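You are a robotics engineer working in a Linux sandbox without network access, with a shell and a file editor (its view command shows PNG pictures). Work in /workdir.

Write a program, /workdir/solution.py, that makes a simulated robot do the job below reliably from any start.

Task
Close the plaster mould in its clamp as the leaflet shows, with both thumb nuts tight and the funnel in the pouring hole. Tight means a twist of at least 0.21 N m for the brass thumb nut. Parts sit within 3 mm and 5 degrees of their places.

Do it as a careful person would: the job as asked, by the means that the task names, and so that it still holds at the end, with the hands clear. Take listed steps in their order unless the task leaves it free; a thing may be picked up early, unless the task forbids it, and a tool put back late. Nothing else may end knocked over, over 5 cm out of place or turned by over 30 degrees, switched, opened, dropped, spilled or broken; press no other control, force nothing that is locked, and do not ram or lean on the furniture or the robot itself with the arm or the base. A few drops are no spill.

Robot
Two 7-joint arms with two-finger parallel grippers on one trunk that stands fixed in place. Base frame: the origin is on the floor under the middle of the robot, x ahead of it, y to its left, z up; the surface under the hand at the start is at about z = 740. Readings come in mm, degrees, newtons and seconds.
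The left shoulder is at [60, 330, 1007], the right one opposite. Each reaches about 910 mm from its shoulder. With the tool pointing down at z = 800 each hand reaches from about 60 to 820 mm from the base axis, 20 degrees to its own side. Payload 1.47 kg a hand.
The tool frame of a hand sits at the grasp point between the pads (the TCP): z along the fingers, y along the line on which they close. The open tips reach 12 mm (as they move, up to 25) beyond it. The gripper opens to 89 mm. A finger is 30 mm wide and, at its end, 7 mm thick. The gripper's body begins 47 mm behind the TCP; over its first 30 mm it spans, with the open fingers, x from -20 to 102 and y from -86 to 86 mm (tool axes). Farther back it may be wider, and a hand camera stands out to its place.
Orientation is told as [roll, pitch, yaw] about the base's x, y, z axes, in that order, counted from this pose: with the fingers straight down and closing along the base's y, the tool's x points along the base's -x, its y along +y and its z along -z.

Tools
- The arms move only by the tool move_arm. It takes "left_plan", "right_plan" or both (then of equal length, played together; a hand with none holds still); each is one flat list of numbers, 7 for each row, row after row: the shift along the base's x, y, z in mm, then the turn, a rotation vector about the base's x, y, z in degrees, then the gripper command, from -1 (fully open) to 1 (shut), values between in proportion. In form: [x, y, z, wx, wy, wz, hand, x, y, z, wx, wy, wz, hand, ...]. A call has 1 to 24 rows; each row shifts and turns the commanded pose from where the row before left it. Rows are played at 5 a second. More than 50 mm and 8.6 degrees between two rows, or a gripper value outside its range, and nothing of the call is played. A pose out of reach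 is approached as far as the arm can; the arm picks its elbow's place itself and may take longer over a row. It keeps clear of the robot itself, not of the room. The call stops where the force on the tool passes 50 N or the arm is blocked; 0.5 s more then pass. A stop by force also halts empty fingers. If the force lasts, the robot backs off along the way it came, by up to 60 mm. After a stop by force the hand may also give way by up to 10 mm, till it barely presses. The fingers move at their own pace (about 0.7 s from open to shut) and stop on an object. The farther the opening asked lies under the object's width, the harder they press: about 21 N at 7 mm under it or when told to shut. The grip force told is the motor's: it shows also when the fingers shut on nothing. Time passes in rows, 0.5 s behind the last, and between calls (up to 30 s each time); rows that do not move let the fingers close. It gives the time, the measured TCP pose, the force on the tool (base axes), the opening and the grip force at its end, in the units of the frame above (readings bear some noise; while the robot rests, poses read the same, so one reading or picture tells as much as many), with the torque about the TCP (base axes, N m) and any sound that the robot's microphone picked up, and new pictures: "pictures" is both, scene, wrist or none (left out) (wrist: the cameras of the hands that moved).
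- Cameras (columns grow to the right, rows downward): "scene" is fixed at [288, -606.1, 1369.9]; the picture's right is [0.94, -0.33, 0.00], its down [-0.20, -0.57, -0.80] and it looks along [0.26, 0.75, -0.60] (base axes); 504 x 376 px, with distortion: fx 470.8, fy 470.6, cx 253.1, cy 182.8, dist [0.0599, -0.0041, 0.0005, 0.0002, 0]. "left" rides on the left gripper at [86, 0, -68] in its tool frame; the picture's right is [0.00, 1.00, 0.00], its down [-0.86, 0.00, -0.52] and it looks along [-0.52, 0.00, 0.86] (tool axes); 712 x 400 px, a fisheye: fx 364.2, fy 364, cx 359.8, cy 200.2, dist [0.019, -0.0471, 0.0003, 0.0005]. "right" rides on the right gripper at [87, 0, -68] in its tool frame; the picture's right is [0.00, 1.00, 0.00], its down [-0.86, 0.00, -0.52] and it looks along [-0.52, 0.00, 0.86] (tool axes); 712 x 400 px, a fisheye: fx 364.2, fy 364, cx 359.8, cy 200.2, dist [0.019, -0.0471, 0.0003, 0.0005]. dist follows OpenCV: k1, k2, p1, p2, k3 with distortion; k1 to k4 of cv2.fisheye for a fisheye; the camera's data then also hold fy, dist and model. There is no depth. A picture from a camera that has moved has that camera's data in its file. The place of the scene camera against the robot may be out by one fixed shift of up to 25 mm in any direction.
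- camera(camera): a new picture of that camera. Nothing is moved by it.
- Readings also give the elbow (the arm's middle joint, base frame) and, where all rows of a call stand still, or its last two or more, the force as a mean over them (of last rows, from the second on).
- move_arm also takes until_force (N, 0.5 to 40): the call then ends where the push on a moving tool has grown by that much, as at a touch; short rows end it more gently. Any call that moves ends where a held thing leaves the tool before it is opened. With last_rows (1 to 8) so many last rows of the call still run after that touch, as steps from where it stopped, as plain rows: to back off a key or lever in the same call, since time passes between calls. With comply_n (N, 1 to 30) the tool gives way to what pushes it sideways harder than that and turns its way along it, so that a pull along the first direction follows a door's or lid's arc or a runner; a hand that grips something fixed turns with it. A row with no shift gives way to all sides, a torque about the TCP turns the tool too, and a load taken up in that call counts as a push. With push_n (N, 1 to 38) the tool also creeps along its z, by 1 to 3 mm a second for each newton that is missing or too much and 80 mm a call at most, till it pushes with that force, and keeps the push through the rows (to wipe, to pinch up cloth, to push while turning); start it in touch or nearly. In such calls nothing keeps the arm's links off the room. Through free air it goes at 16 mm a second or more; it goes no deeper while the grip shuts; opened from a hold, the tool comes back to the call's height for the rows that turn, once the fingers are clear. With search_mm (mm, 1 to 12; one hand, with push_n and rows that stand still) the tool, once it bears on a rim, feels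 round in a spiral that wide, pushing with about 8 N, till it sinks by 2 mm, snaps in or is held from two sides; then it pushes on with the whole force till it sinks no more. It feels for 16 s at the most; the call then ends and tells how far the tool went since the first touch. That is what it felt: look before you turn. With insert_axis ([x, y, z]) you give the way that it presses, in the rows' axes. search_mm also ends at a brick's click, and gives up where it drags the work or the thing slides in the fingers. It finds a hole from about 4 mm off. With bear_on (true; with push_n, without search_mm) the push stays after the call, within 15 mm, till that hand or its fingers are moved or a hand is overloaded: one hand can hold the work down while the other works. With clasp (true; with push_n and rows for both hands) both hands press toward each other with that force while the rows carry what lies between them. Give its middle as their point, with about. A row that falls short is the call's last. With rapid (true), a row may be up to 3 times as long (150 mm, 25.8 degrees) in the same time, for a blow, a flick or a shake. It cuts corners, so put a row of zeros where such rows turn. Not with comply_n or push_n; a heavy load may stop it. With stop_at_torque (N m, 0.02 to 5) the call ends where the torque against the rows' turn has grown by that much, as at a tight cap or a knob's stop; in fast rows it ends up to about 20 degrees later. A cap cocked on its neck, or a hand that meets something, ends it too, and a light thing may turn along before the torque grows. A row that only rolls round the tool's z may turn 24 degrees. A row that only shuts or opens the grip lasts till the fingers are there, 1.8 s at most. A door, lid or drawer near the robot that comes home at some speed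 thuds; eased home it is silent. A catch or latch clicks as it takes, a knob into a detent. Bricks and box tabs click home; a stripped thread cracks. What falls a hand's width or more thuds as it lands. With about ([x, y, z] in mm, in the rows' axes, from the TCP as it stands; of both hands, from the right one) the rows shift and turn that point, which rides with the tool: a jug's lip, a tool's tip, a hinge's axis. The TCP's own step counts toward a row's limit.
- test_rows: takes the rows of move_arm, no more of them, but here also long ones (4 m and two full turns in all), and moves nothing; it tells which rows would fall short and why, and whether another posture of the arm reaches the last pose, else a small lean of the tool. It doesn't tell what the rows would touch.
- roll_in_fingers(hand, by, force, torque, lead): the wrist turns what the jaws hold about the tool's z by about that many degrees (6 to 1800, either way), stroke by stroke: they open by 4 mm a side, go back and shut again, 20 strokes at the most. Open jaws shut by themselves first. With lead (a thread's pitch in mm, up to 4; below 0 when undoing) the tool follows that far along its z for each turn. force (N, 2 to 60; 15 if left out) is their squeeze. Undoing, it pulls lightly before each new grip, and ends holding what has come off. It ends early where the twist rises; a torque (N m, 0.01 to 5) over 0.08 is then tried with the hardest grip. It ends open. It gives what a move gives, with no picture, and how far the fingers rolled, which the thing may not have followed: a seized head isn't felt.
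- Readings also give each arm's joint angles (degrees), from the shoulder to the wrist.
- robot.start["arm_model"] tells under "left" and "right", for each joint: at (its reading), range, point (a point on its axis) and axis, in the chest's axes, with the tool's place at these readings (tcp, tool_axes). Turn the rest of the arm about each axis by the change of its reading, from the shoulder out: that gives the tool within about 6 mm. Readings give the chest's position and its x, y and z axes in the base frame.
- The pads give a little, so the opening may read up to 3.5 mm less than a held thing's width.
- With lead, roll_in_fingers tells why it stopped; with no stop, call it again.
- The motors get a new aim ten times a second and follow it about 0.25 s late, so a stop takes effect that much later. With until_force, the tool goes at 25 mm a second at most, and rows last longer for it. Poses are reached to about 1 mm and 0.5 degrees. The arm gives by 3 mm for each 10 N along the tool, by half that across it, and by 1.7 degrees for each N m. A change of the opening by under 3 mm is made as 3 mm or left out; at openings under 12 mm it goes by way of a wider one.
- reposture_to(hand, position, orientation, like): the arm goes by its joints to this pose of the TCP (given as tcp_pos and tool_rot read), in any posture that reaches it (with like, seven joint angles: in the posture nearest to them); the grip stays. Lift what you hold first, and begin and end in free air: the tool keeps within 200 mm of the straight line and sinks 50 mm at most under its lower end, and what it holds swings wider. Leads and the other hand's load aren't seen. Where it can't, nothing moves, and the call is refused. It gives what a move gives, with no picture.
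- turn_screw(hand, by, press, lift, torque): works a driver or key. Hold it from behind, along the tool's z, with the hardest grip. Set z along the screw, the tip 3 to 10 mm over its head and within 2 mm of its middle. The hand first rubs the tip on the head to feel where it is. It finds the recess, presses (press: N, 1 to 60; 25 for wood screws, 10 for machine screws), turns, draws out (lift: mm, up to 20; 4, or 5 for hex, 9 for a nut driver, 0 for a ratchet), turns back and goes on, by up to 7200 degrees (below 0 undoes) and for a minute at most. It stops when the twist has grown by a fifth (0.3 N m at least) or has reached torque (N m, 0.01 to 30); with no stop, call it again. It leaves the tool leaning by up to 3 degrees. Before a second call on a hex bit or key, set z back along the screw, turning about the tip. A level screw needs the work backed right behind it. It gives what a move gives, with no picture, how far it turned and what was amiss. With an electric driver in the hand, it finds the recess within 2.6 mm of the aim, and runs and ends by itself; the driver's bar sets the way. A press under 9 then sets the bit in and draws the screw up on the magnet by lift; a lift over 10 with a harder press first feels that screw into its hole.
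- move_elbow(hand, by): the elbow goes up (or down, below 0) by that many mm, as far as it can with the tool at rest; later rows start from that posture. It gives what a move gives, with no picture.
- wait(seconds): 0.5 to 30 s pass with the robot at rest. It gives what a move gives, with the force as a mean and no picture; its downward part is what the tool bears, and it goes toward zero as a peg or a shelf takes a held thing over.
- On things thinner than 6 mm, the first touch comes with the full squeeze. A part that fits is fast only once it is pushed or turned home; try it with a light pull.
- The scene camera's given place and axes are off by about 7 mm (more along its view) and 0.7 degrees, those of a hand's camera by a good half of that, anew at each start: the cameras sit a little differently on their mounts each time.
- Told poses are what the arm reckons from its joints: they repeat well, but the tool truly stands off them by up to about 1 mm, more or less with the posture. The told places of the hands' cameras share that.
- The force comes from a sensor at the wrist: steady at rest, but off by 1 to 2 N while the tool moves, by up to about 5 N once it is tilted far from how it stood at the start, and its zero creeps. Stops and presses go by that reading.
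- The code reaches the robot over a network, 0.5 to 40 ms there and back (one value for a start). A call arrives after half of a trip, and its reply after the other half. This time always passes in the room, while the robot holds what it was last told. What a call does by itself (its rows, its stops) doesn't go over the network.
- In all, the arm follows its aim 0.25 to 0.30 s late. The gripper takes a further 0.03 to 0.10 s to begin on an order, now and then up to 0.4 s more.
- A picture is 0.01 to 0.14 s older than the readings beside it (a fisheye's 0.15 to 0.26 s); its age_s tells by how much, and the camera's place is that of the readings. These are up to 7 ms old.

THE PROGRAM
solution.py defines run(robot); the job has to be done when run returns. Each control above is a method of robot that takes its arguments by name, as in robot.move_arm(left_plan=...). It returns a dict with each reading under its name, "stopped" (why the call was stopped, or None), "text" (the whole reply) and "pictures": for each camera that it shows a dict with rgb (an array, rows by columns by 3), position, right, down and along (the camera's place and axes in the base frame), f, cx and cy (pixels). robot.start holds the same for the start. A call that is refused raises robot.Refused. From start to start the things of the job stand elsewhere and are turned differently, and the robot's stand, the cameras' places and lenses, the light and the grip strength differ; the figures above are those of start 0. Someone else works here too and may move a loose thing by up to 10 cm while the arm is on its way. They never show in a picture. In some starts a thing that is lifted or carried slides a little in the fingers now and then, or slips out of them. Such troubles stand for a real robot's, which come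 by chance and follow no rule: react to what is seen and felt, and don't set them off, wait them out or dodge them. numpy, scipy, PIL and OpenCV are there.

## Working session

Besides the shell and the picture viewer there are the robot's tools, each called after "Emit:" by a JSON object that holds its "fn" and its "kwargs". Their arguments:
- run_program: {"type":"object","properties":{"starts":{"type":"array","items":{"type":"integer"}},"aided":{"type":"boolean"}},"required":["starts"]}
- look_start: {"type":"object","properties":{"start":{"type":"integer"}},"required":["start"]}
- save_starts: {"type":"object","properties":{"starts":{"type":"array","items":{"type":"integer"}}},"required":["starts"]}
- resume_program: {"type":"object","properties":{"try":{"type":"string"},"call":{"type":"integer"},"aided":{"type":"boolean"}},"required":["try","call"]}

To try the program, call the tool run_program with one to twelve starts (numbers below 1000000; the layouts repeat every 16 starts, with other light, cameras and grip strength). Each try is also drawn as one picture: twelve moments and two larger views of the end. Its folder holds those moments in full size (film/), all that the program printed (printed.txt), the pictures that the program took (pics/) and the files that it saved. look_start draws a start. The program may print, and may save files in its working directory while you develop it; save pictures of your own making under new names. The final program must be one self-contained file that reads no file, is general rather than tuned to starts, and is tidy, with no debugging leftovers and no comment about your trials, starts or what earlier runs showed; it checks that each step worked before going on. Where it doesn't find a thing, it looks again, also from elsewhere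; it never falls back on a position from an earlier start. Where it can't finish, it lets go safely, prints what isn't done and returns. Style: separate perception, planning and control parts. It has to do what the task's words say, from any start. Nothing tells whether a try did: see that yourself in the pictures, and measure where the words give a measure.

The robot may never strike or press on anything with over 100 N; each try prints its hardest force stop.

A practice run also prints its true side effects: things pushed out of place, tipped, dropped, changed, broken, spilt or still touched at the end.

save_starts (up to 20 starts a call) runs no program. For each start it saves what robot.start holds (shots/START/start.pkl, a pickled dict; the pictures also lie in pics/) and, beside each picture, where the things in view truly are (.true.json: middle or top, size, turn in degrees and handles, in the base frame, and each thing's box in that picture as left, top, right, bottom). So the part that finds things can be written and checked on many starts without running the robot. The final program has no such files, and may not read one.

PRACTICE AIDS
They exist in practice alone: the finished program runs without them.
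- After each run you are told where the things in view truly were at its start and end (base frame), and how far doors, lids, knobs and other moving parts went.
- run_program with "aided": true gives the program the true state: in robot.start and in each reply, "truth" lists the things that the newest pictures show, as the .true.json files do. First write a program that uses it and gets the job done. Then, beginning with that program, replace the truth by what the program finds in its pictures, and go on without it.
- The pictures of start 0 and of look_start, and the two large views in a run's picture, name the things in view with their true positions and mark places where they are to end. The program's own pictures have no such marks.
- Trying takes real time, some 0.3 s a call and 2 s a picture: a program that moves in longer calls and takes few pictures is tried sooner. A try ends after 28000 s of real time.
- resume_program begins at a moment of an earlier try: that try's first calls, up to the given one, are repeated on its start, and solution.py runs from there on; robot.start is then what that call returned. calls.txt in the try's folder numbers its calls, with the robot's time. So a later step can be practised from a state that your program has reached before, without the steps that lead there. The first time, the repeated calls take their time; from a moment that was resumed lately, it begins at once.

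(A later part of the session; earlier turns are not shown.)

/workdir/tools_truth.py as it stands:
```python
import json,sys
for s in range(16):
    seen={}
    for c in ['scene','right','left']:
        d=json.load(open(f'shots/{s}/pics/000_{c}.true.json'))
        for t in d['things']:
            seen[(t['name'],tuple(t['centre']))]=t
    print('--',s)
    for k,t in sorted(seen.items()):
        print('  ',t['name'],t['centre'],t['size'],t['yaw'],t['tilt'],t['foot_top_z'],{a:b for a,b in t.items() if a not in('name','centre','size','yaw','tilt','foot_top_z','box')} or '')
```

View /workdir/pics/all_scene.png

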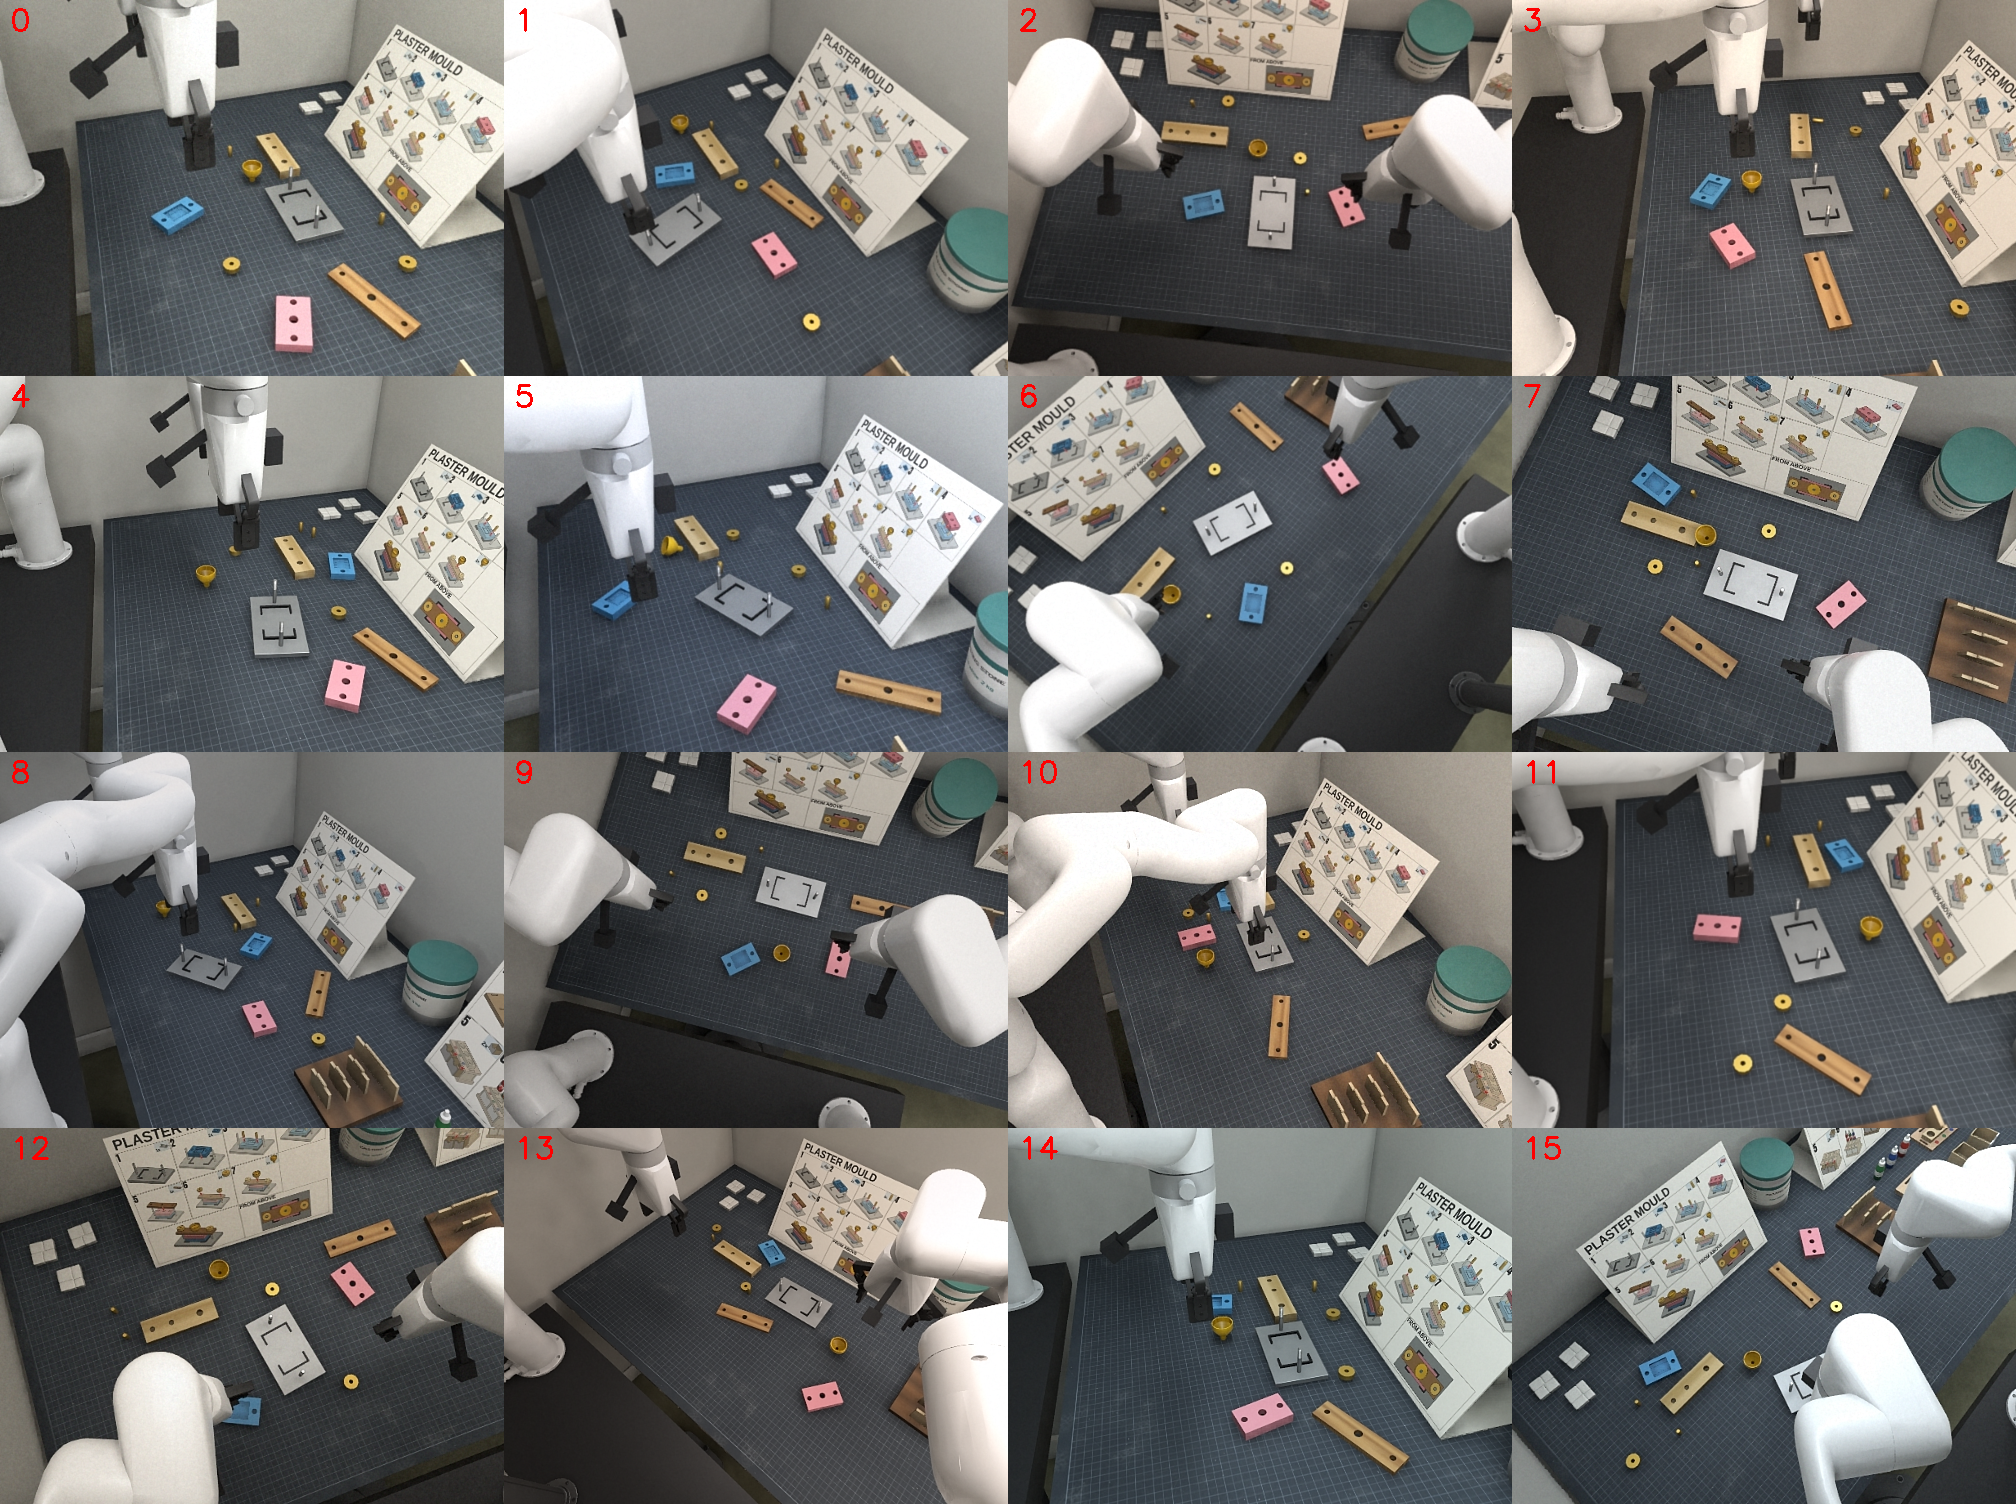

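View /workdir/pics/all_left0.png

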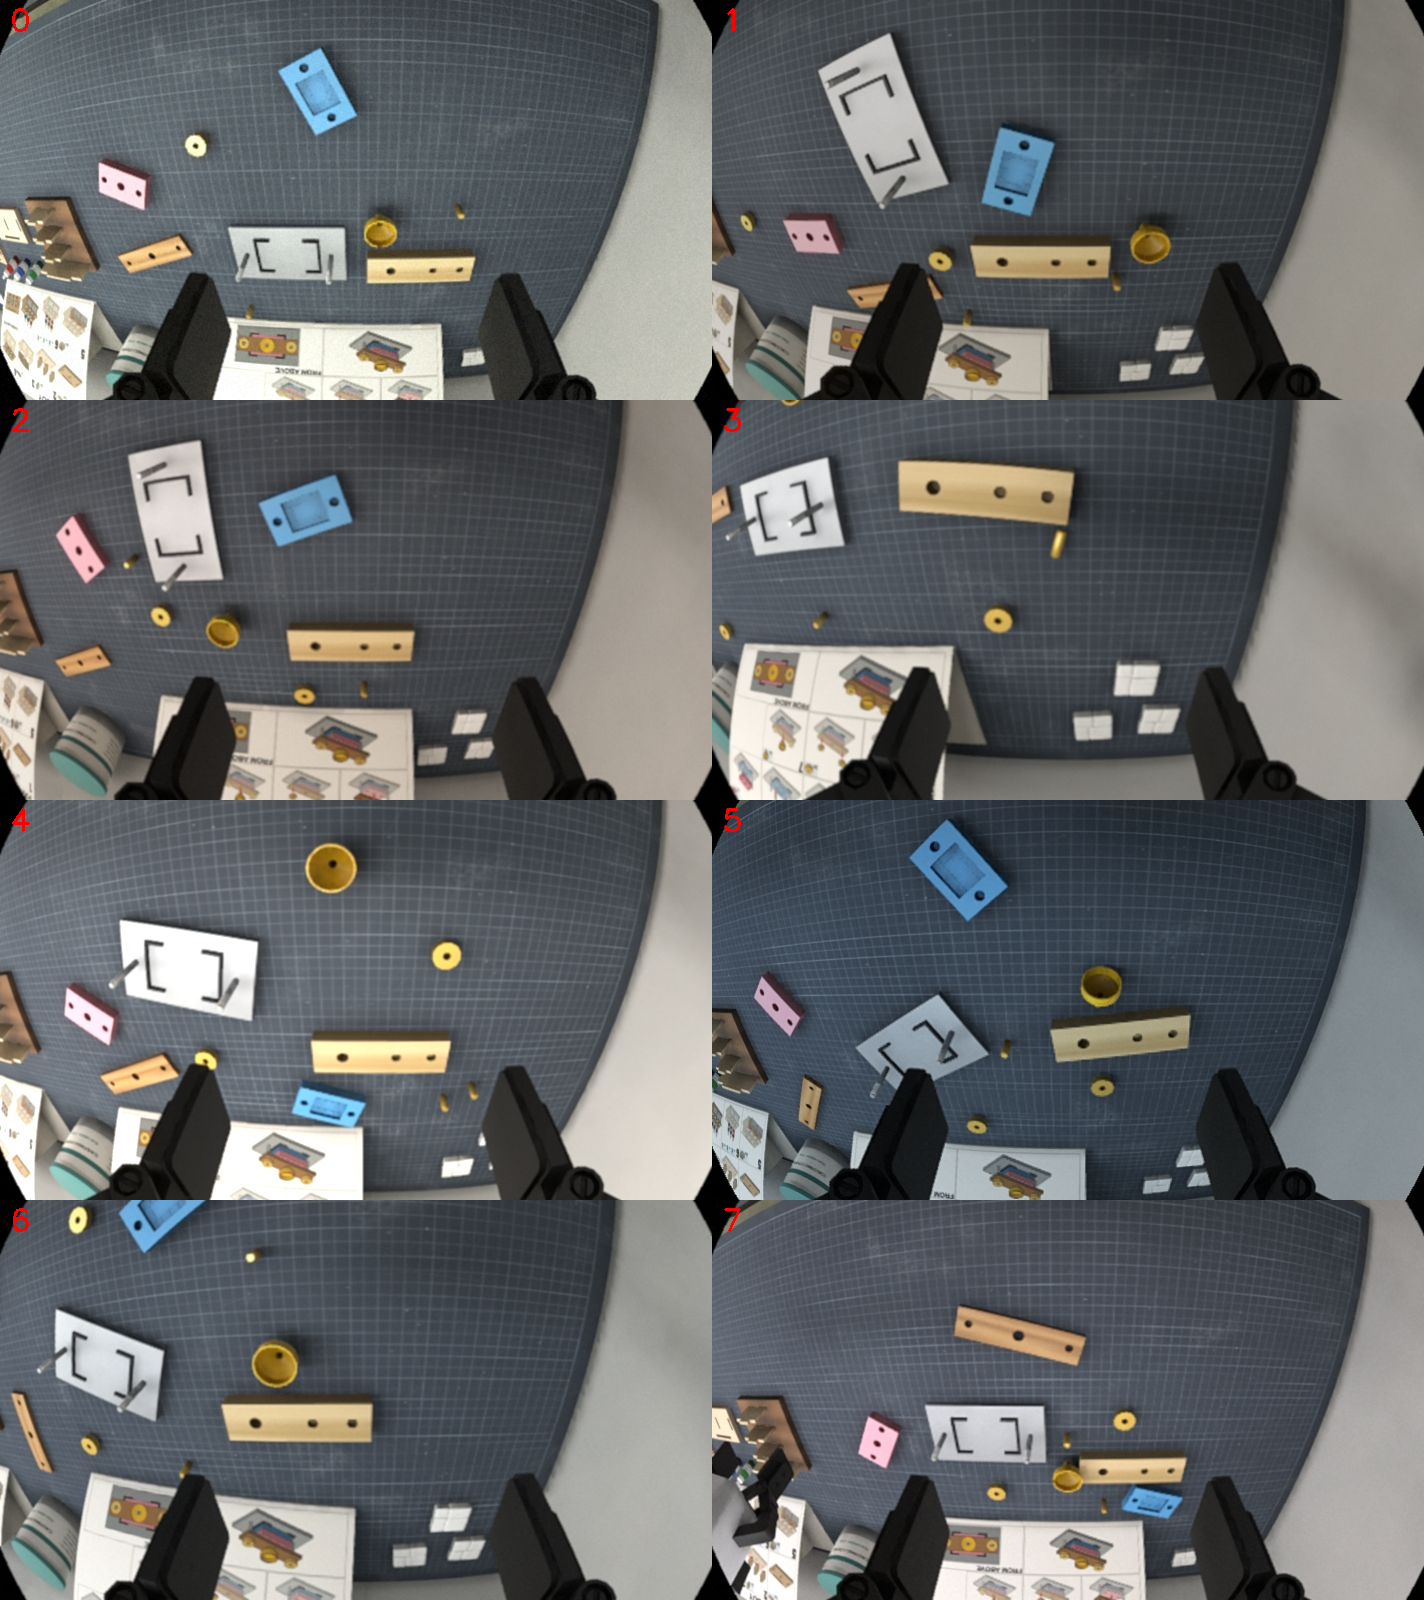

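Emit:
{"fn": "look_start", "kwargs": {"start": 2}}

```text
clock: 0.0
left_tcp_pos: [431.5, 166.5, 1065.5]
left_tool_rot: [0.0, 0.0, 0.0]
left_wrist_force: [0.0, 0.0, 0.0]
left_moment: [0.0, 0.0, 0.0]
left_width: 88.8
left_grasp_force: 0.1
left_joint angles: [39.6, -14.7, -13.8, 115.6, -3.5, 78.7, -153.1]
left_elbow: [49.1, 356.0, 1303.0]
right_tcp_pos: [435.6, -245.3, 1013.8]
right_tool_rot: [0.0, 0.0, 0.1]
right_wrist_force: [0.0, 0.0, 0.0]
right_moment: [0.0, 0.0, 0.0]
right_width: 88.8
right_grasp_force: 0.0
right_joint angles: [93.5, -47.9, -59.3, 124.3, -39.7, 86.3, -131.9]
right_elbow: [117.1, -526.1, 1223.0]
chest position: [-0.0, 0.0, 1007.0]
chest axes: [[1.0, 0.0004, 0.0], [-0.0004, 1.0, 0.0], [0.0, 0.0, 1.0]]
pictures: runs/003_start2/pics/000_scene.png, runs/003_start2/pics/000_right.png, runs/003_start2/pics/000_left.png
```

```bash
mkdir -p /workdir/dev; cd /workdir; mv tools_truth.py dev/; cat > dev/xlib.py <<'E'
import numpy as np, cv2, pickle
from scipy.spatial.transform import Rotation as Rot
R0 = np.diag([-1.0, 1.0, -1.0])
def rot_of(rpy): return Rot.from_euler('xyz', rpy, degrees=True).as_matrix() @ R0
def rpy_of(R): return Rot.from_matrix(R @ R0.T).as_euler('xyz', degrees=True)
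class X:
    def __init__(s, robot):
        s.r = robot; s.last = robot.start; s.g = {'left': -1.0, 'right': -1.0}; s.n = 0
        s.st = {k: v for k, v in robot.start.items()}
    def upd(s, rep):
        s.last = rep; s.st.update(rep); return rep
    def pose(s, h): return np.array(s.st[h + '_tcp_pos']), rot_of(s.st[h + '_tool_rot'])
    def rows(s, h, p=None, rpy=None, g=None, step=45, astep=8):
        p0, Ra = s.pose(h)
        p = p0 if p is None else np.array(p, float)
        Rb = Ra if rpy is None else rot_of(rpy)
        w = Rot.from_matrix(Rb @ Ra.T).as_rotvec(degrees=True)
        n = int(max(1, np.ceil(np.linalg.norm(p - p0) / step), np.ceil(np.linalg.norm(w) / astep)))
        if g is not None: s.g[h] = g
        return [list((p - p0) / n) + list(w / n) + [s.g[h]]] * n
    def play(s, h, rows, **kw):
        for i in range(0, len(rows), 24):
            rep = s.upd(s.r.move_arm(**{h + '_plan': [float(v) for r in rows[i:i + 24] for v in r]}, **kw))
            if rep['stopped']: print('STOP', rep['stopped']); break
        return rep
    def go(s, h, p=None, rpy=None, g=None, step=45, astep=8, **kw):
        return s.play(h, s.rows(h, p, rpy, g, step, astep), **kw)
    def show(s, h, tag=''):
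        t = s.st
        print(tag, 't', t['clock'], t[h + '_tcp_pos'], t[h + '_tool_rot'], 'F', t[h + '_wrist_force'], 'M', t[h + '_moment'], 'w', t[h + '_width'], t[h + '_grasp_force'], 'J', t[h + '_joint angles'])
    def snap(s, h, name):
        rep = s.r.camera(camera=h)
        pic = rep['pictures'][h]
        pickle.dump({'pic': pic, 'st': {k: v for k, v in s.st.items() if k not in ('pictures',)}, 'truth': rep.get('truth')}, open(name + '.pkl', 'wb'))
        cv2.imwrite(name + '.png', pic['rgb'][:, :, ::-1])
        return rep
def things(rep, name):
    t = rep['truth']
    if isinstance(t, dict): t = t.get('things', t)
    return [a for a in t if a['name'] == name]
E
cat > dev/e1.py <<'E'
def run(robot):
    x = X(robot)
    print(robot.start.keys()); print(robot.start['truth'])
    print([a for a in dir(robot) if not a.startswith('_')])
    x.go('left', [400, 300, 1050]); x.show('left')
    rep = x.go('right', [690, -45, 1000], [0, -35, 0]); x.show('right'); print(rep['text'])
    rep = x.snap('right', 'leaf0'); print(rep.keys(), rep['text'])
    for i, (y, xx, z) in enumerate([(-150, 775, 1005), (-45, 775, 1005), (60, 775, 1005), (60, 735, 940), (-45, 735, 940), (-150, 735, 940), (-150, 715, 860), (40, 715, 860)]):
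        x.go('right', [xx, y, z], [0, -40, 0]); x.show('right')
        x.snap('right', 'leaf%d' % (i + 1))
    x.go('right', [600, -100, 950], [0, 0, 0])
E
cat dev/xlib.py dev/e1.py > solution.py
```

```text
(no output)
```

Emit:
{"fn": "run_program", "kwargs": {"starts": [11], "aided": true}}

```text
start 11: the program ran to its end; ended at 19 s after 20 calls; force stops 0; side effects: none; picture: runs/004_start11/film.png
truly, at the start (base frame, mm): mould clamp base middle [566.0, -84.0, 774.0], turned -85.0 degrees; blue mould half middle [713.0, 157.0, 749.0], turned -79.0 degrees; pink mould half middle [401.0, -14.0, 749.0], turned -16.0 degrees; clamp bar middle [533.0, -324.0, 745.0], turned -46.0 degrees; brass guide pin middle [551.0, 234.0, 754.0], turned 23.0 degrees; brass guide pin middle [686.0, 268.0, 754.0], turned 11.0 degrees; small yellow funnel middle [694.0, -86.0, 760.0], turned 53.0 degrees; brass thumb nut middle [492.0, -211.0, 747.0], turned 135.0 degrees; brass thumb nut middle [405.0, -313.0, 747.0], turned -121.0 degrees; pin holder middle [635.0, 155.0, 750.0], turned -90.0 degrees; fresh square cast middle [810.0, 350.0, 746.0], turned 178.0 degrees; mould leaflet middle [872.0, -45.0, 873.0], turned -89.0 degrees; fresh square cast middle [900.0, 300.0, 746.0], turned 94.0 degrees; short upright panel middle [532.0, -515.0, 778.0], turned -90.0 degrees; fresh square cast middle [890.0, 390.0, 746.0], turned 87.0 degrees
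truly, at the end (base frame, mm): mould clamp base middle [566.0, -84.0, 774.0], turned -85.0 degrees; blue mould half middle [713.0, 157.0, 749.0], turned -79.0 degrees; pink mould half middle [401.0, -14.0, 749.0], turned -16.0 degrees; clamp bar middle [533.0, -324.0, 745.0], turned -46.0 degrees; brass guide pin middle [551.0, 234.0, 754.0], turned 23.0 degrees; brass guide pin middle [686.0, 268.0, 754.0], turned 11.0 degrees; small yellow funnel middle [694.0, -86.0, 760.0], turned 53.0 degrees; brass thumb nut middle [492.0, -211.0, 747.0], turned 135.0 degrees; brass thumb nut middle [405.0, -313.0, 747.0], turned -121.0 degrees; mould leaflet middle [872.0, -45.0, 873.0], turned -89.0 degrees; pin holder middle [635.0, 155.0, 750.0], turned -90.0 degrees; sealed casting stone tub middle [900.0, -395.0, 813.0], turned -98.0 degrees; short upright panel middle [616.0, -515.0, 778.0], turned -90.0 degrees; short upright panel middle [574.0, -515.0, 778.0], turned -90.0 degrees
0.0], 'yaw': -90.0, 'tilt': 0, 'foot_top_z': [748.0, 808.0]}, {'name': 'fresh square cast', 'centre': [890.0, 390.0, 746.0], 'size': [51.0, 51.0, 12.0], 'yaw': 87.0, 'tilt': 0, 'foot_top_z': [740.0, 752.0]}]
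['Refused', 'start']
 t 2.4 [401.0, 299.4, 1050.2] [0.0, 0.0, 0.0] F [0.2, 0.0, 0.0] M [0.0, 0.03, 0.0] w 88.8 0.1 J [4.0, -26.7, 0.9, 128.7, 0.4, 78.0, -175.2]
 t 4.4 [689.9, -45.7, 1000.2] [0.1, -34.5, -0.3] F [0.3, -0.1, 0.2] M [0.01, 0.04, 0.0] w 88.8 0.1 J [69.4, 32.3, -51.3, 94.6, 15.2, 33.0, -160.5]
clock: 4.4
left_tcp_pos: [401.3, 299.6, 1049.9]
left_tool_rot: [0.0, 0.0, 0.0]
left_wrist_force: [0.1, 0.1, -0.1]
left_moment: [-0.01, -0.02, 0.02]
left_width: 88.8
left_grasp_force: 0.2
left_joint angles: [4.0, -26.7, 0.9, 128.7, 0.4, 77.9, -175.2]
left_elbow: [-25.0, 334.9, 1291.8]
right_tcp_pos: [689.9, -45.7, 1000.2]
right_tool_rot: [0.1, -34.5, -0.3]
right_wrist_force: [0.3, -0.1, 0.2]
right_moment: [0.01, 0.04, 0.0]
right_width: 88.8
right_grasp_force: 0.1
right_joint angles: [69.4, 32.3, -51.3, 94.6, 15.2, 33.0, -160.5]
right_elbow: [163.0, -171.9, 1237.1]
right joints allow a turn about the tool's z of: [360.0, -30.0]
chest position: [0.1, 0.2, 1006.9]
chest axes: [[1.0, 0.0, 0.0], [0.0, 1.0, 0.0], [0.0, 0.0, 1.0]]
dict_keys(['stopped', 'text', 'taken', 'truth', 'pictures']) taken
 t 6.4 [774.5, -147.9, 1005.4] [0.2, -40.2, 0.3] F [0.3, -0.1, -0.2] M [0.01, 0.02, 0.0] w 88.8 0.0 J [39.8, 31.5, -29.5, 89.6, 7.4, 23.5, -166.8]
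 t 7.6 [776.0, -46.9, 1005.1] [-0.4, -40.2, 0.1] F [0.5, -0.4, 0.2] M [0.03, 0.06, 0.02] w 88.8 0.0 J [44.4, 39.6, -28.6, 75.9, 0.1, 31.4, -152.5]
 t 8.8 [775.1, 61.0, 1005.1] [-0.3, -40.2, 0.0] F [0.1, 0.0, 0.1] M [-0.01, 0.01, 0.0] w 88.8 0.1 J [45.1, 54.7, -26.7, 48.2, -1.1, 45.9, -143.8]
 t 10.0 [734.8, 59.8, 940.1] [0.6, -39.9, -0.5] F [0.3, 0.1, 0.0] M [-0.01, 0.06, -0.01] w 88.8 0.0 J [54.5, 48.0, -31.5, 73.2, -1.5, 30.3, -139.6]
 t 11.3 [734.4, -45.3, 940.0] [-0.2, -39.9, 0.4] F [0.4, -0.1, 0.0] M [0.01, 0.05, 0.01] w 88.8 0.2 J [50.9, 36.7, -31.6, 92.8, -2.2, 19.1, -148.0]
 t 12.7 [735.5, -150.2, 939.6] [0.2, -40.1, 0.0] F [0.4, -0.5, 0.3] M [0.05, 0.08, 0.04] w 88.8 0.0 J [39.4, 28.4, -26.2, 104.5, -2.7, 11.3, -157.3]
 t 14.5 [714.8, -149.2, 860.5] [-0.3, -40.1, 0.3] F [0.2, -0.1, 0.0] M [0.0, 0.04, 0.01] w 88.8 0.0 J [41.1, 34.4, -27.0, 111.0, -4.4, 0.0, -152.5]
 t 16.1 [715.1, 39.0, 859.2] [-0.1, -39.9, -0.2] F [-0.1, -0.3, -0.2] M [0.03, -0.02, 0.02] w 88.8 0.0 J [57.7, 50.0, -33.5, 85.8, -1.6, 17.8, -136.5]
```

```bash
cd /workdir/runs/004_start11; ls . pics film; cat calls.txt | head -8; python3 - <<'E'
import cv2,numpy as np
ims=[cv2.imread(f'leaf{i}.png')[::-1,::-1] for i in range(9)]
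cv2.imwrite('/workdir/pics/leaf_a.png',np.vstack([np.hstack([ims[3],ims[1]]),np.hstack([ims[4],ims[6]]),np.hstack([ims[8],ims[7]]),np.hstack([ims[0],ims[5]])]))
E
```

```text
.:
calls.txt
film
film.png
leaf0.pkl
leaf0.png
leaf1.pkl
leaf1.png
leaf2.pkl
leaf2.png
leaf3.pkl
leaf3.png
leaf4.pkl
leaf4.png
leaf5.pkl
leaf5.png
leaf6.pkl
leaf6.png
leaf7.pkl
leaf7.png
leaf8.pkl
leaf8.png
pics
printed.txt
solution.py

film:
00_0s.png
01_0s.png
02_6s.png
03_6s.png
04_6s.png
05_13s.png
06_13s.png
07_19s.png
08_19s.png
09_19s.png
10_19s.png
11_19s.png

pics:
000_left.json
000_left.png
000_right.json
000_right.png
000_scene.json
000_scene.png
003_right.json
003_right.png
006_right.json
006_right.png
008_right.json
008_right.png
010_right.json
010_right.png
012_right.json
012_right.png
014_right.json
014_right.png
017_right.json
017_right.png
019_right.json
019_right.png
021_right.json
021_right.png
1 2.4 s move_arm
2 4.4 s move_arm
3 4.4 s camera
4 6.4 s move_arm
5 6.4 s camera
6 7.6 s move_arm
7 7.6 s camera
8 8.8 s move_arm
```

View /workdir/pics/leaf_a.png

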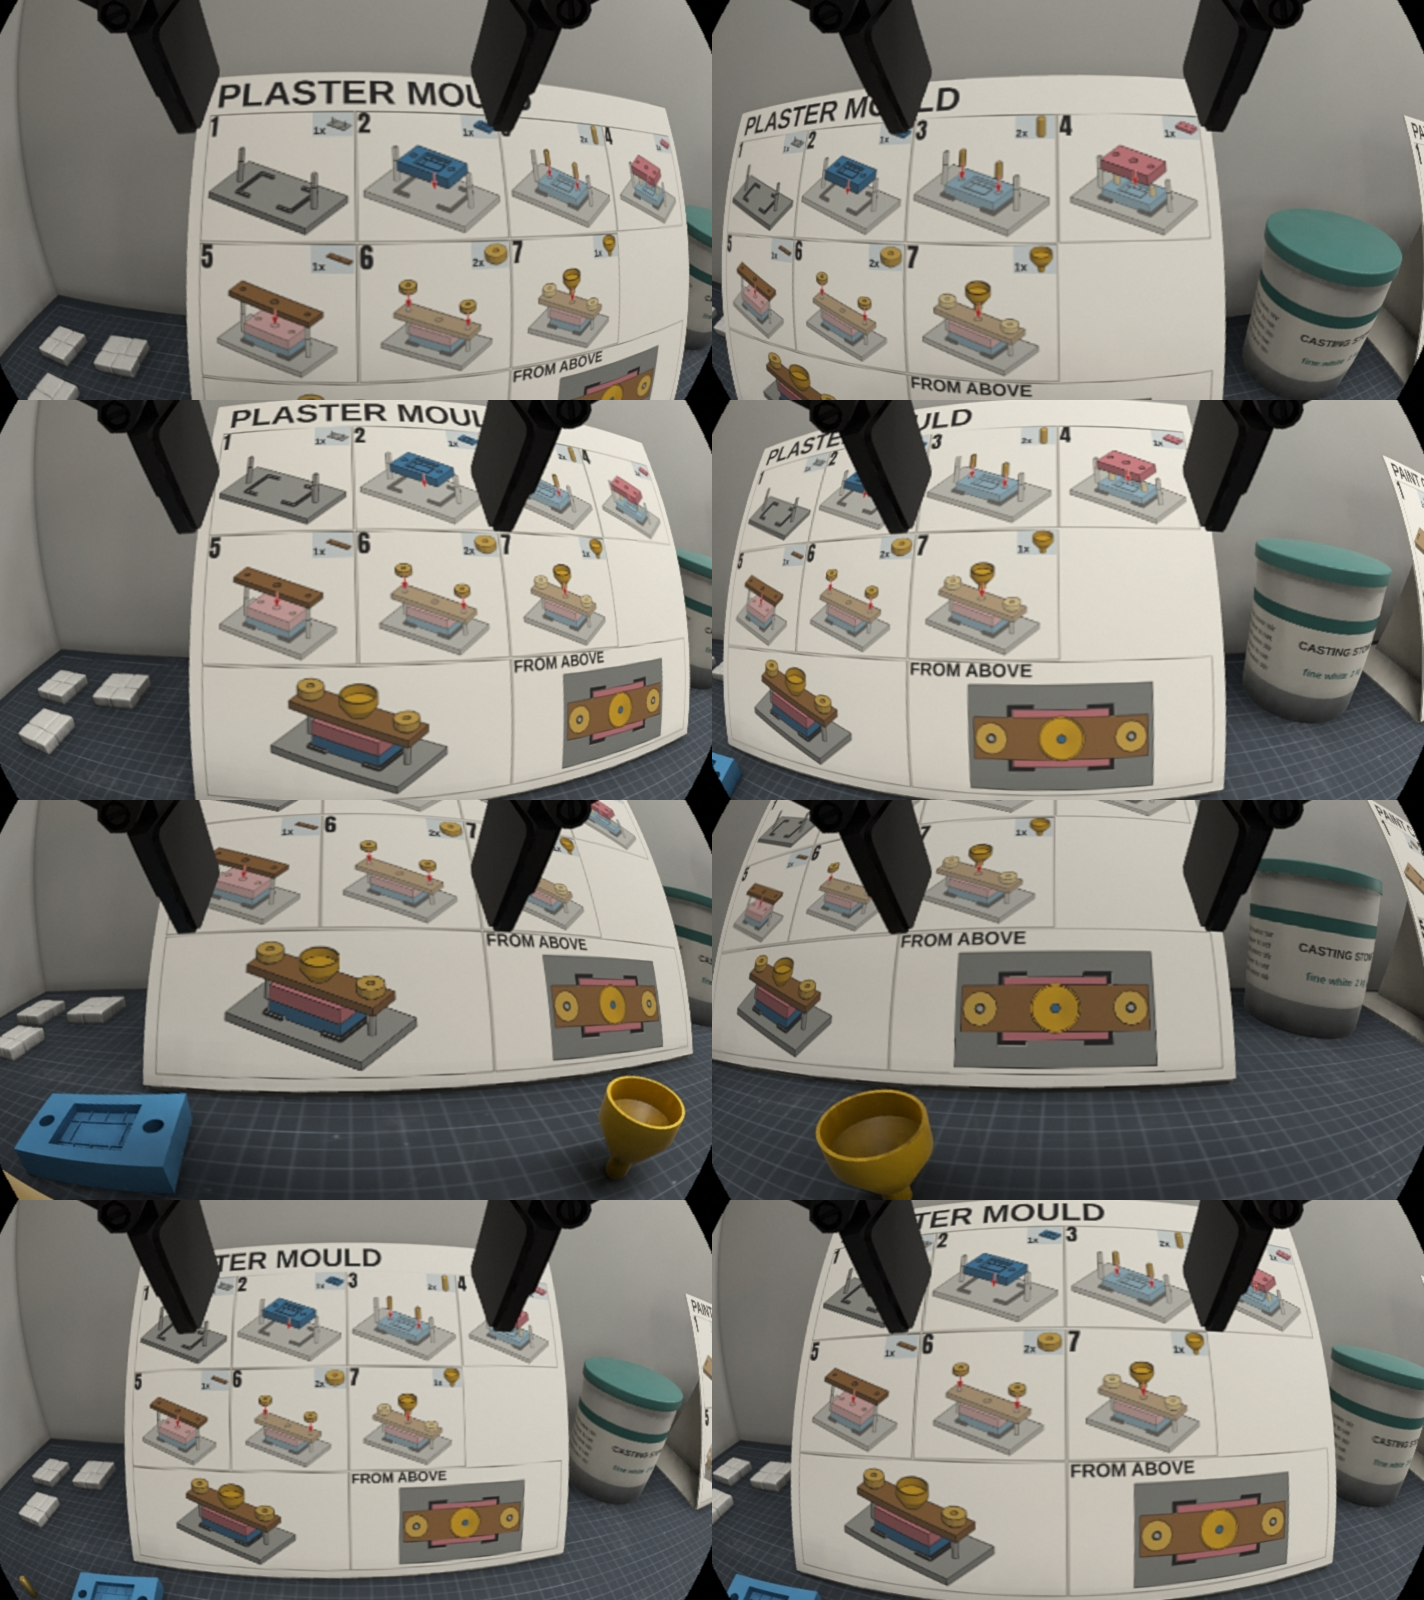

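```bash
cd /workdir; cat > dev/e2.py <<'E'
def run(robot):
    x = X(robot)
    x.go('left', [400, 300, 1050])
    T = {'base': (566, -84), 'pink': (401, -14), 'bar': (533, -324), 'nut': (492, -211), 'funnel': (694, -86)}
    def over(h, name, p, zs=(900, 840), side=True):
        for z in zs:
            d = (z + 68 - 750) * 0.0
            x.go(h, [p[0] + 86 - 0.45 * (z + 68 - 755), p[1], z], [0, 0, 0]); x.snap(h, '%s_%d' % (name, z))
        x.go(h, [p[0] + 20, p[1], 900], [0, 0, 0])
        x.go(h, [p[0] + 60, p[1], 880], [0, 20, 0]); x.snap(h, '%s_top' % name); x.show(h)
        x.go(h, [p[0], p[1], 900], [0, 0, 0])
    for n in ('base', 'pink', 'bar', 'nut'):
        over('right', n, T[n], zs=(900, 850) if n == 'base' else (850, 800))
    over('right', 'funnel', T['funnel'], zs=(860, 820))
    x.go('right', [400, -100, 900], [0, 0, 0])
    x.go('right', [440, -84, 800], [0, -30, 0]); x.snap('right', 'base_side'); x.show('right')
    x.go('right', [400, -211, 850], [0, -30, 0])
    x.go('right', [400, -211, 775], [0, -35, 0]); x.snap('right', 'nut_side'); x.show('right')
    x.go('right', [400, -211, 900], [0, -30, 0])
    x.go('right', [400, -300, 1050], [0, 0, 0])
    over('left', 'blue', (713, 157), zs=(850, 810))
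    over('left', 'pin', (551, 234), zs=(850, 800))
    x.go('left', [460, 234, 850], [0, -30, 0])
    x.go('left', [480, 234, 780], [0, -35, 0]); x.snap('left', 'pin_side'); x.show('left')
    x.go('left', [460, 234, 900], [0, 0, 0])
E
cat dev/xlib.py dev/e2.py > solution.py; python3 - <<'E'
import cv2,numpy as np
a=cv2.imread('/workdir/runs/004_start11/leaf8.png')[::-1,::-1][120:290,200:440]
b=cv2.imread('/workdir/runs/004_start11/leaf3.png')[::-1,::-1][235:385,350:620]
c=cv2.imread('/workdir/runs/004_start11/leaf1.png')[::-1,::-1][105:245,200:500]
cv2.imwrite('/workdir/pics/leaf_b.png',np.vstack([cv2.resize(i,(1000,int(1000*i.shape[0]/i.shape[1])),interpolation=cv2.INTER_CUBIC) for i in (a,b,c)]))
E
```

```text
(no output)
```

Emit:
{"fn": "run_program", "kwargs": {"starts": [11], "aided": true}}

```text
start 11: the program ran to its end; ended at 74 s after 69 calls; force stops 0; side effects: none; picture: runs/005_start11/film.png
truly, at the start (base frame, mm): mould clamp base middle [566.0, -84.0, 774.0], turned -85.0 degrees; blue mould half middle [713.0, 157.0, 749.0], turned -79.0 degrees; pink mould half middle [401.0, -14.0, 749.0], turned -16.0 degrees; clamp bar middle [533.0, -324.0, 745.0], turned -46.0 degrees; brass guide pin middle [551.0, 234.0, 754.0], turned 23.0 degrees; brass guide pin middle [686.0, 268.0, 754.0], turned 11.0 degrees; small yellow funnel middle [694.0, -86.0, 760.0], turned 53.0 degrees; brass thumb nut middle [492.0, -211.0, 747.0], turned 135.0 degrees; brass thumb nut middle [405.0, -313.0, 747.0], turned -121.0 degrees; pin holder middle [635.0, 155.0, 750.0], turned -90.0 degrees; fresh square cast middle [810.0, 350.0, 746.0], turned 178.0 degrees; mould leaflet middle [872.0, -45.0, 873.0], turned -89.0 degrees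; fresh square cast middle [900.0, 300.0, 746.0], turned 94.0 degrees; short upright panel middle [532.0, -515.0, 778.0], turned -90.0 degrees; fresh square cast middle [890.0, 390.0, 746.0], turned 87.0 degrees
truly, at the end (base frame, mm): mould clamp base middle [566.0, -84.0, 774.0], turned -85.0 degrees; blue mould half middle [713.0, 157.0, 749.0], turned -79.0 degrees; pink mould half middle [401.0, -14.0, 749.0], turned -16.0 degrees; clamp bar middle [533.0, -324.0, 745.0], turned -46.0 degrees; brass guide pin middle [551.0, 234.0, 754.0], turned 23.0 degrees; brass guide pin middle [686.0, 268.0, 754.0], turned 11.0 degrees; small yellow funnel middle [694.0, -86.0, 760.0], turned 53.0 degrees; brass thumb nut middle [492.0, -211.0, 747.0], turned 135.0 degrees; brass thumb nut middle [405.0, -313.0, 747.0], turned -121.0 degrees; pin holder middle [635.0, 155.0, 750.0], turned -90.0 degrees; short upright panel middle [532.0, -515.0, 778.0], turned -90.0 degrees; fresh square cast middle [810.0, 350.0, 746.0], turned 178.0 degrees; short upright panel middle [574.0, -515.0, 778.0], turned -90.0 degrees; short upright panel middle [616.0, -515.0, 778.0], turned -90.0 degrees; panel holder middle [595.0, -515.0, 748.0], turned -90.0 degrees; long back panel middle [658.0, -515.0, 778.0], turned -90.0 degrees
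 t 9.2 [626.5, -83.8, 880.1] [-0.1, 20.1, 0.3] F [0.2, 0.3, 0.1] M [-0.05, 0.03, 0.03] w 88.8 0.2 J [32.8, 59.9, -31.6, 42.9, 31.1, 102.0, -168.5]
 t 17.2 [461.7, -14.0, 880.7] [-0.3, 20.1, 0.3] F [-0.2, -0.2, 0.1] M [0.01, -0.03, 0.0] w 88.8 0.0 J [67.6, 33.2, -43.1, 93.9, 30.5, 82.2, -164.5]
 t 26.1 [593.6, -324.2, 879.8] [0.0, 20.1, -0.3] F [-0.2, -0.1, 0.2] M [0.02, -0.05, 0.0] w 88.8 0.1 J [-16.1, 35.6, 22.6, 82.8, -11.2, 84.3, -171.7]
 t 33.0 [552.1, -210.7, 881.2] [0.1, 20.1, 0.1] F [-0.1, 0.1, 0.1] M [0.01, -0.02, 0.0] w 88.8 0.0 J [-19.8, 33.6, 40.1, 92.1, -14.6, 81.2, -156.4]
 t 42.0 [716.7, -85.6, 896.5] [-0.1, 1.7, -0.1] F [0.1, -0.4, 0.2] M [0.05, 0.02, 0.0] w 88.8 0.0 J [11.5, 65.2, 32.2, 31.1, -28.2, 89.5, -152.5]
 t 46.8 [440.0, -84.3, 800.2] [-0.3, -29.6, -0.1] F [-0.1, -0.2, 0.1] M [0.02, 0.0, 0.02] w 88.8 0.1 J [-73.6, -22.2, 111.5, 150.7, -17.0, -1.5, -119.1]
 t 50.5 [400.6, -210.6, 775.8] [0.0, -35.1, 0.0] F [0.2, 0.0, -0.4] M [0.01, 0.01, 0.0] w 88.8 0.0 J [23.7, 1.1, -5.8, 155.4, -134.9, 14.3, -29.3]
 t 60.6 [737.1, 156.8, 897.4] [-0.2, 2.0, 0.0] F [-0.2, 0.0, -0.7] M [0.0, -0.03, 0.01] w 88.8 0.1 J [12.2, 62.0, 6.3, 33.1, -4.9, 87.0, -164.3]
 t 66.6 [611.0, 233.7, 879.8] [-0.1, 20.2, -0.2] F [0.1, 0.4, 0.0] M [-0.04, 0.02, 0.03] w 88.8 0.0 J [4.0, 39.6, 6.8, 73.6, -0.8, 86.9, -169.9]
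 t 72.3 [479.8, 234.1, 780.8] [-0.2, -35.0, 0.1] F [-0.1, 0.0, 0.2] M [0.0, -0.02, -0.03] w 88.8 0.1 J [-99.6, -37.7, 107.6, 156.8, -41.9, -34.8, -112.5]
STOP stopped in row 5 (left hand): the arm was blocked (forearm on something outside); the commanded pose is now the measured one
```

View /workdir/pics/leaf_b.png

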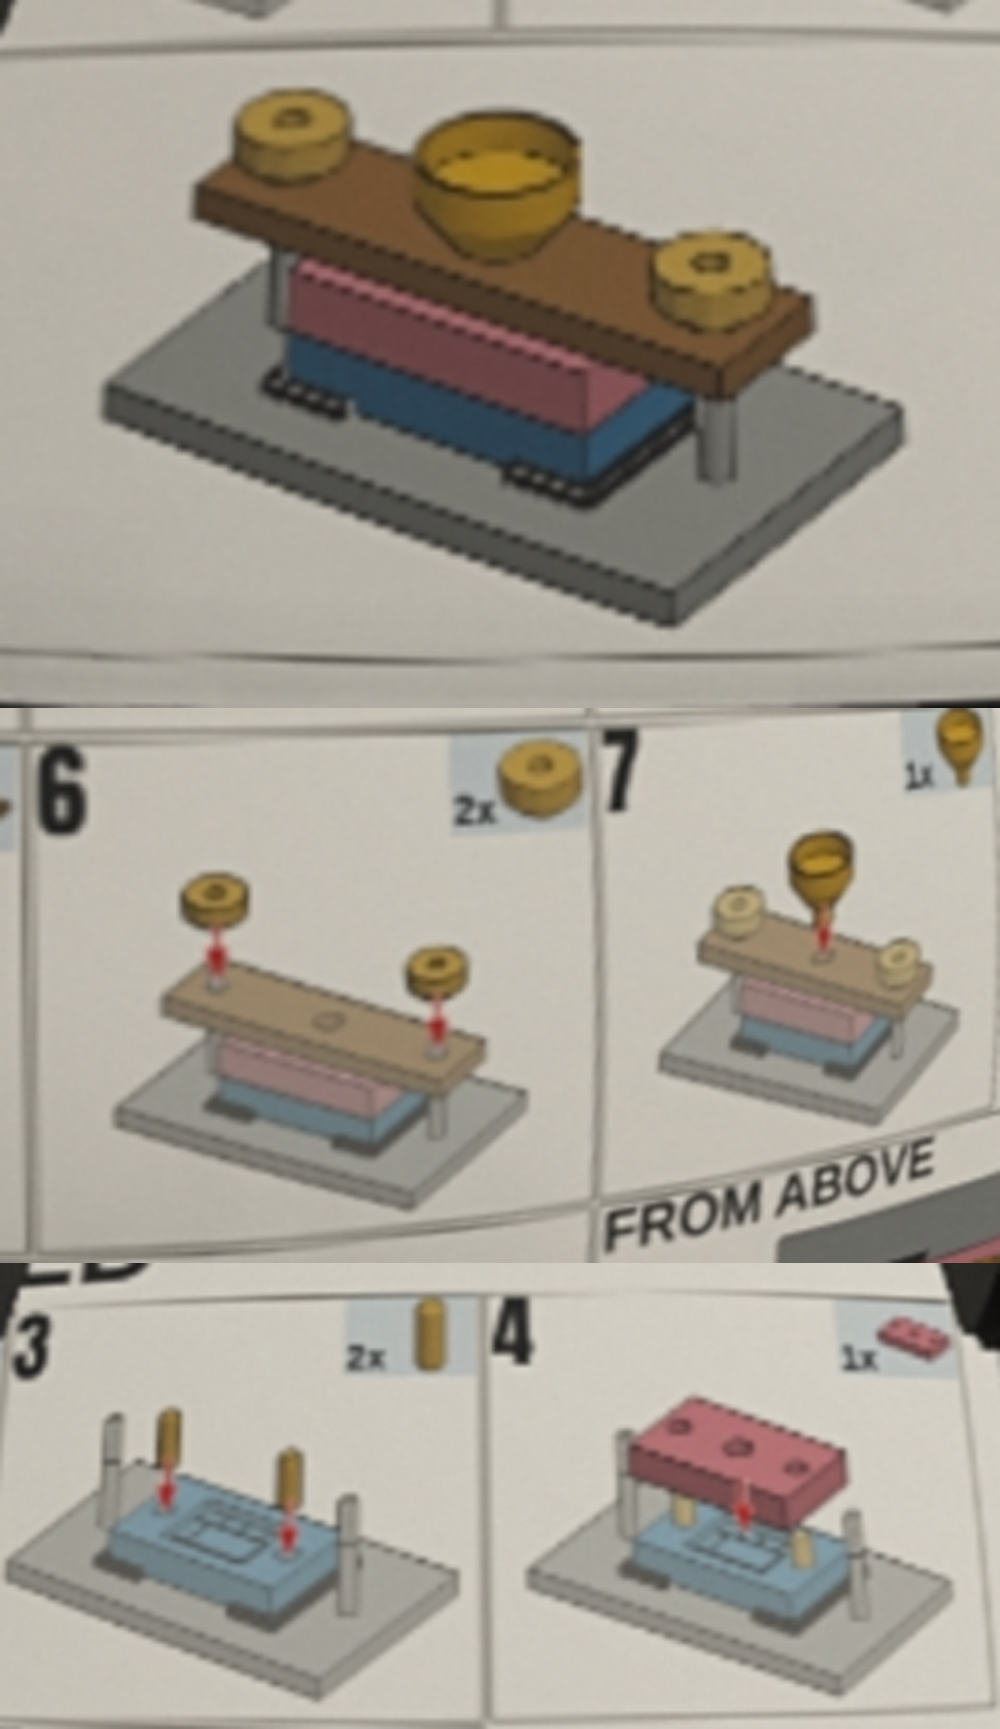

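```bash
cd /workdir/runs/005_start11; python3 - <<'E'
import cv2,numpy as np
def m(names,out):
    ims=[cv2.imread(n+'.png') for n in names]
    for i,n in zip(ims,names): cv2.putText(i,n,(10,25),0,0.7,(0,0,255),2)
    cv2.imwrite(out,np.vstack([np.hstack(ims[i:i+2]) for i in range(0,len(ims),2)]))
m(['base_850','base_top','base_side','pink_800','bar_800','nut_800','nut_side','funnel_820'],'/workdir/pics/c1.png')
m(['blue_810','blue_top','pin_800','pin_side'],'/workdir/pics/c2.png')
E
```

```text
(no output)
```

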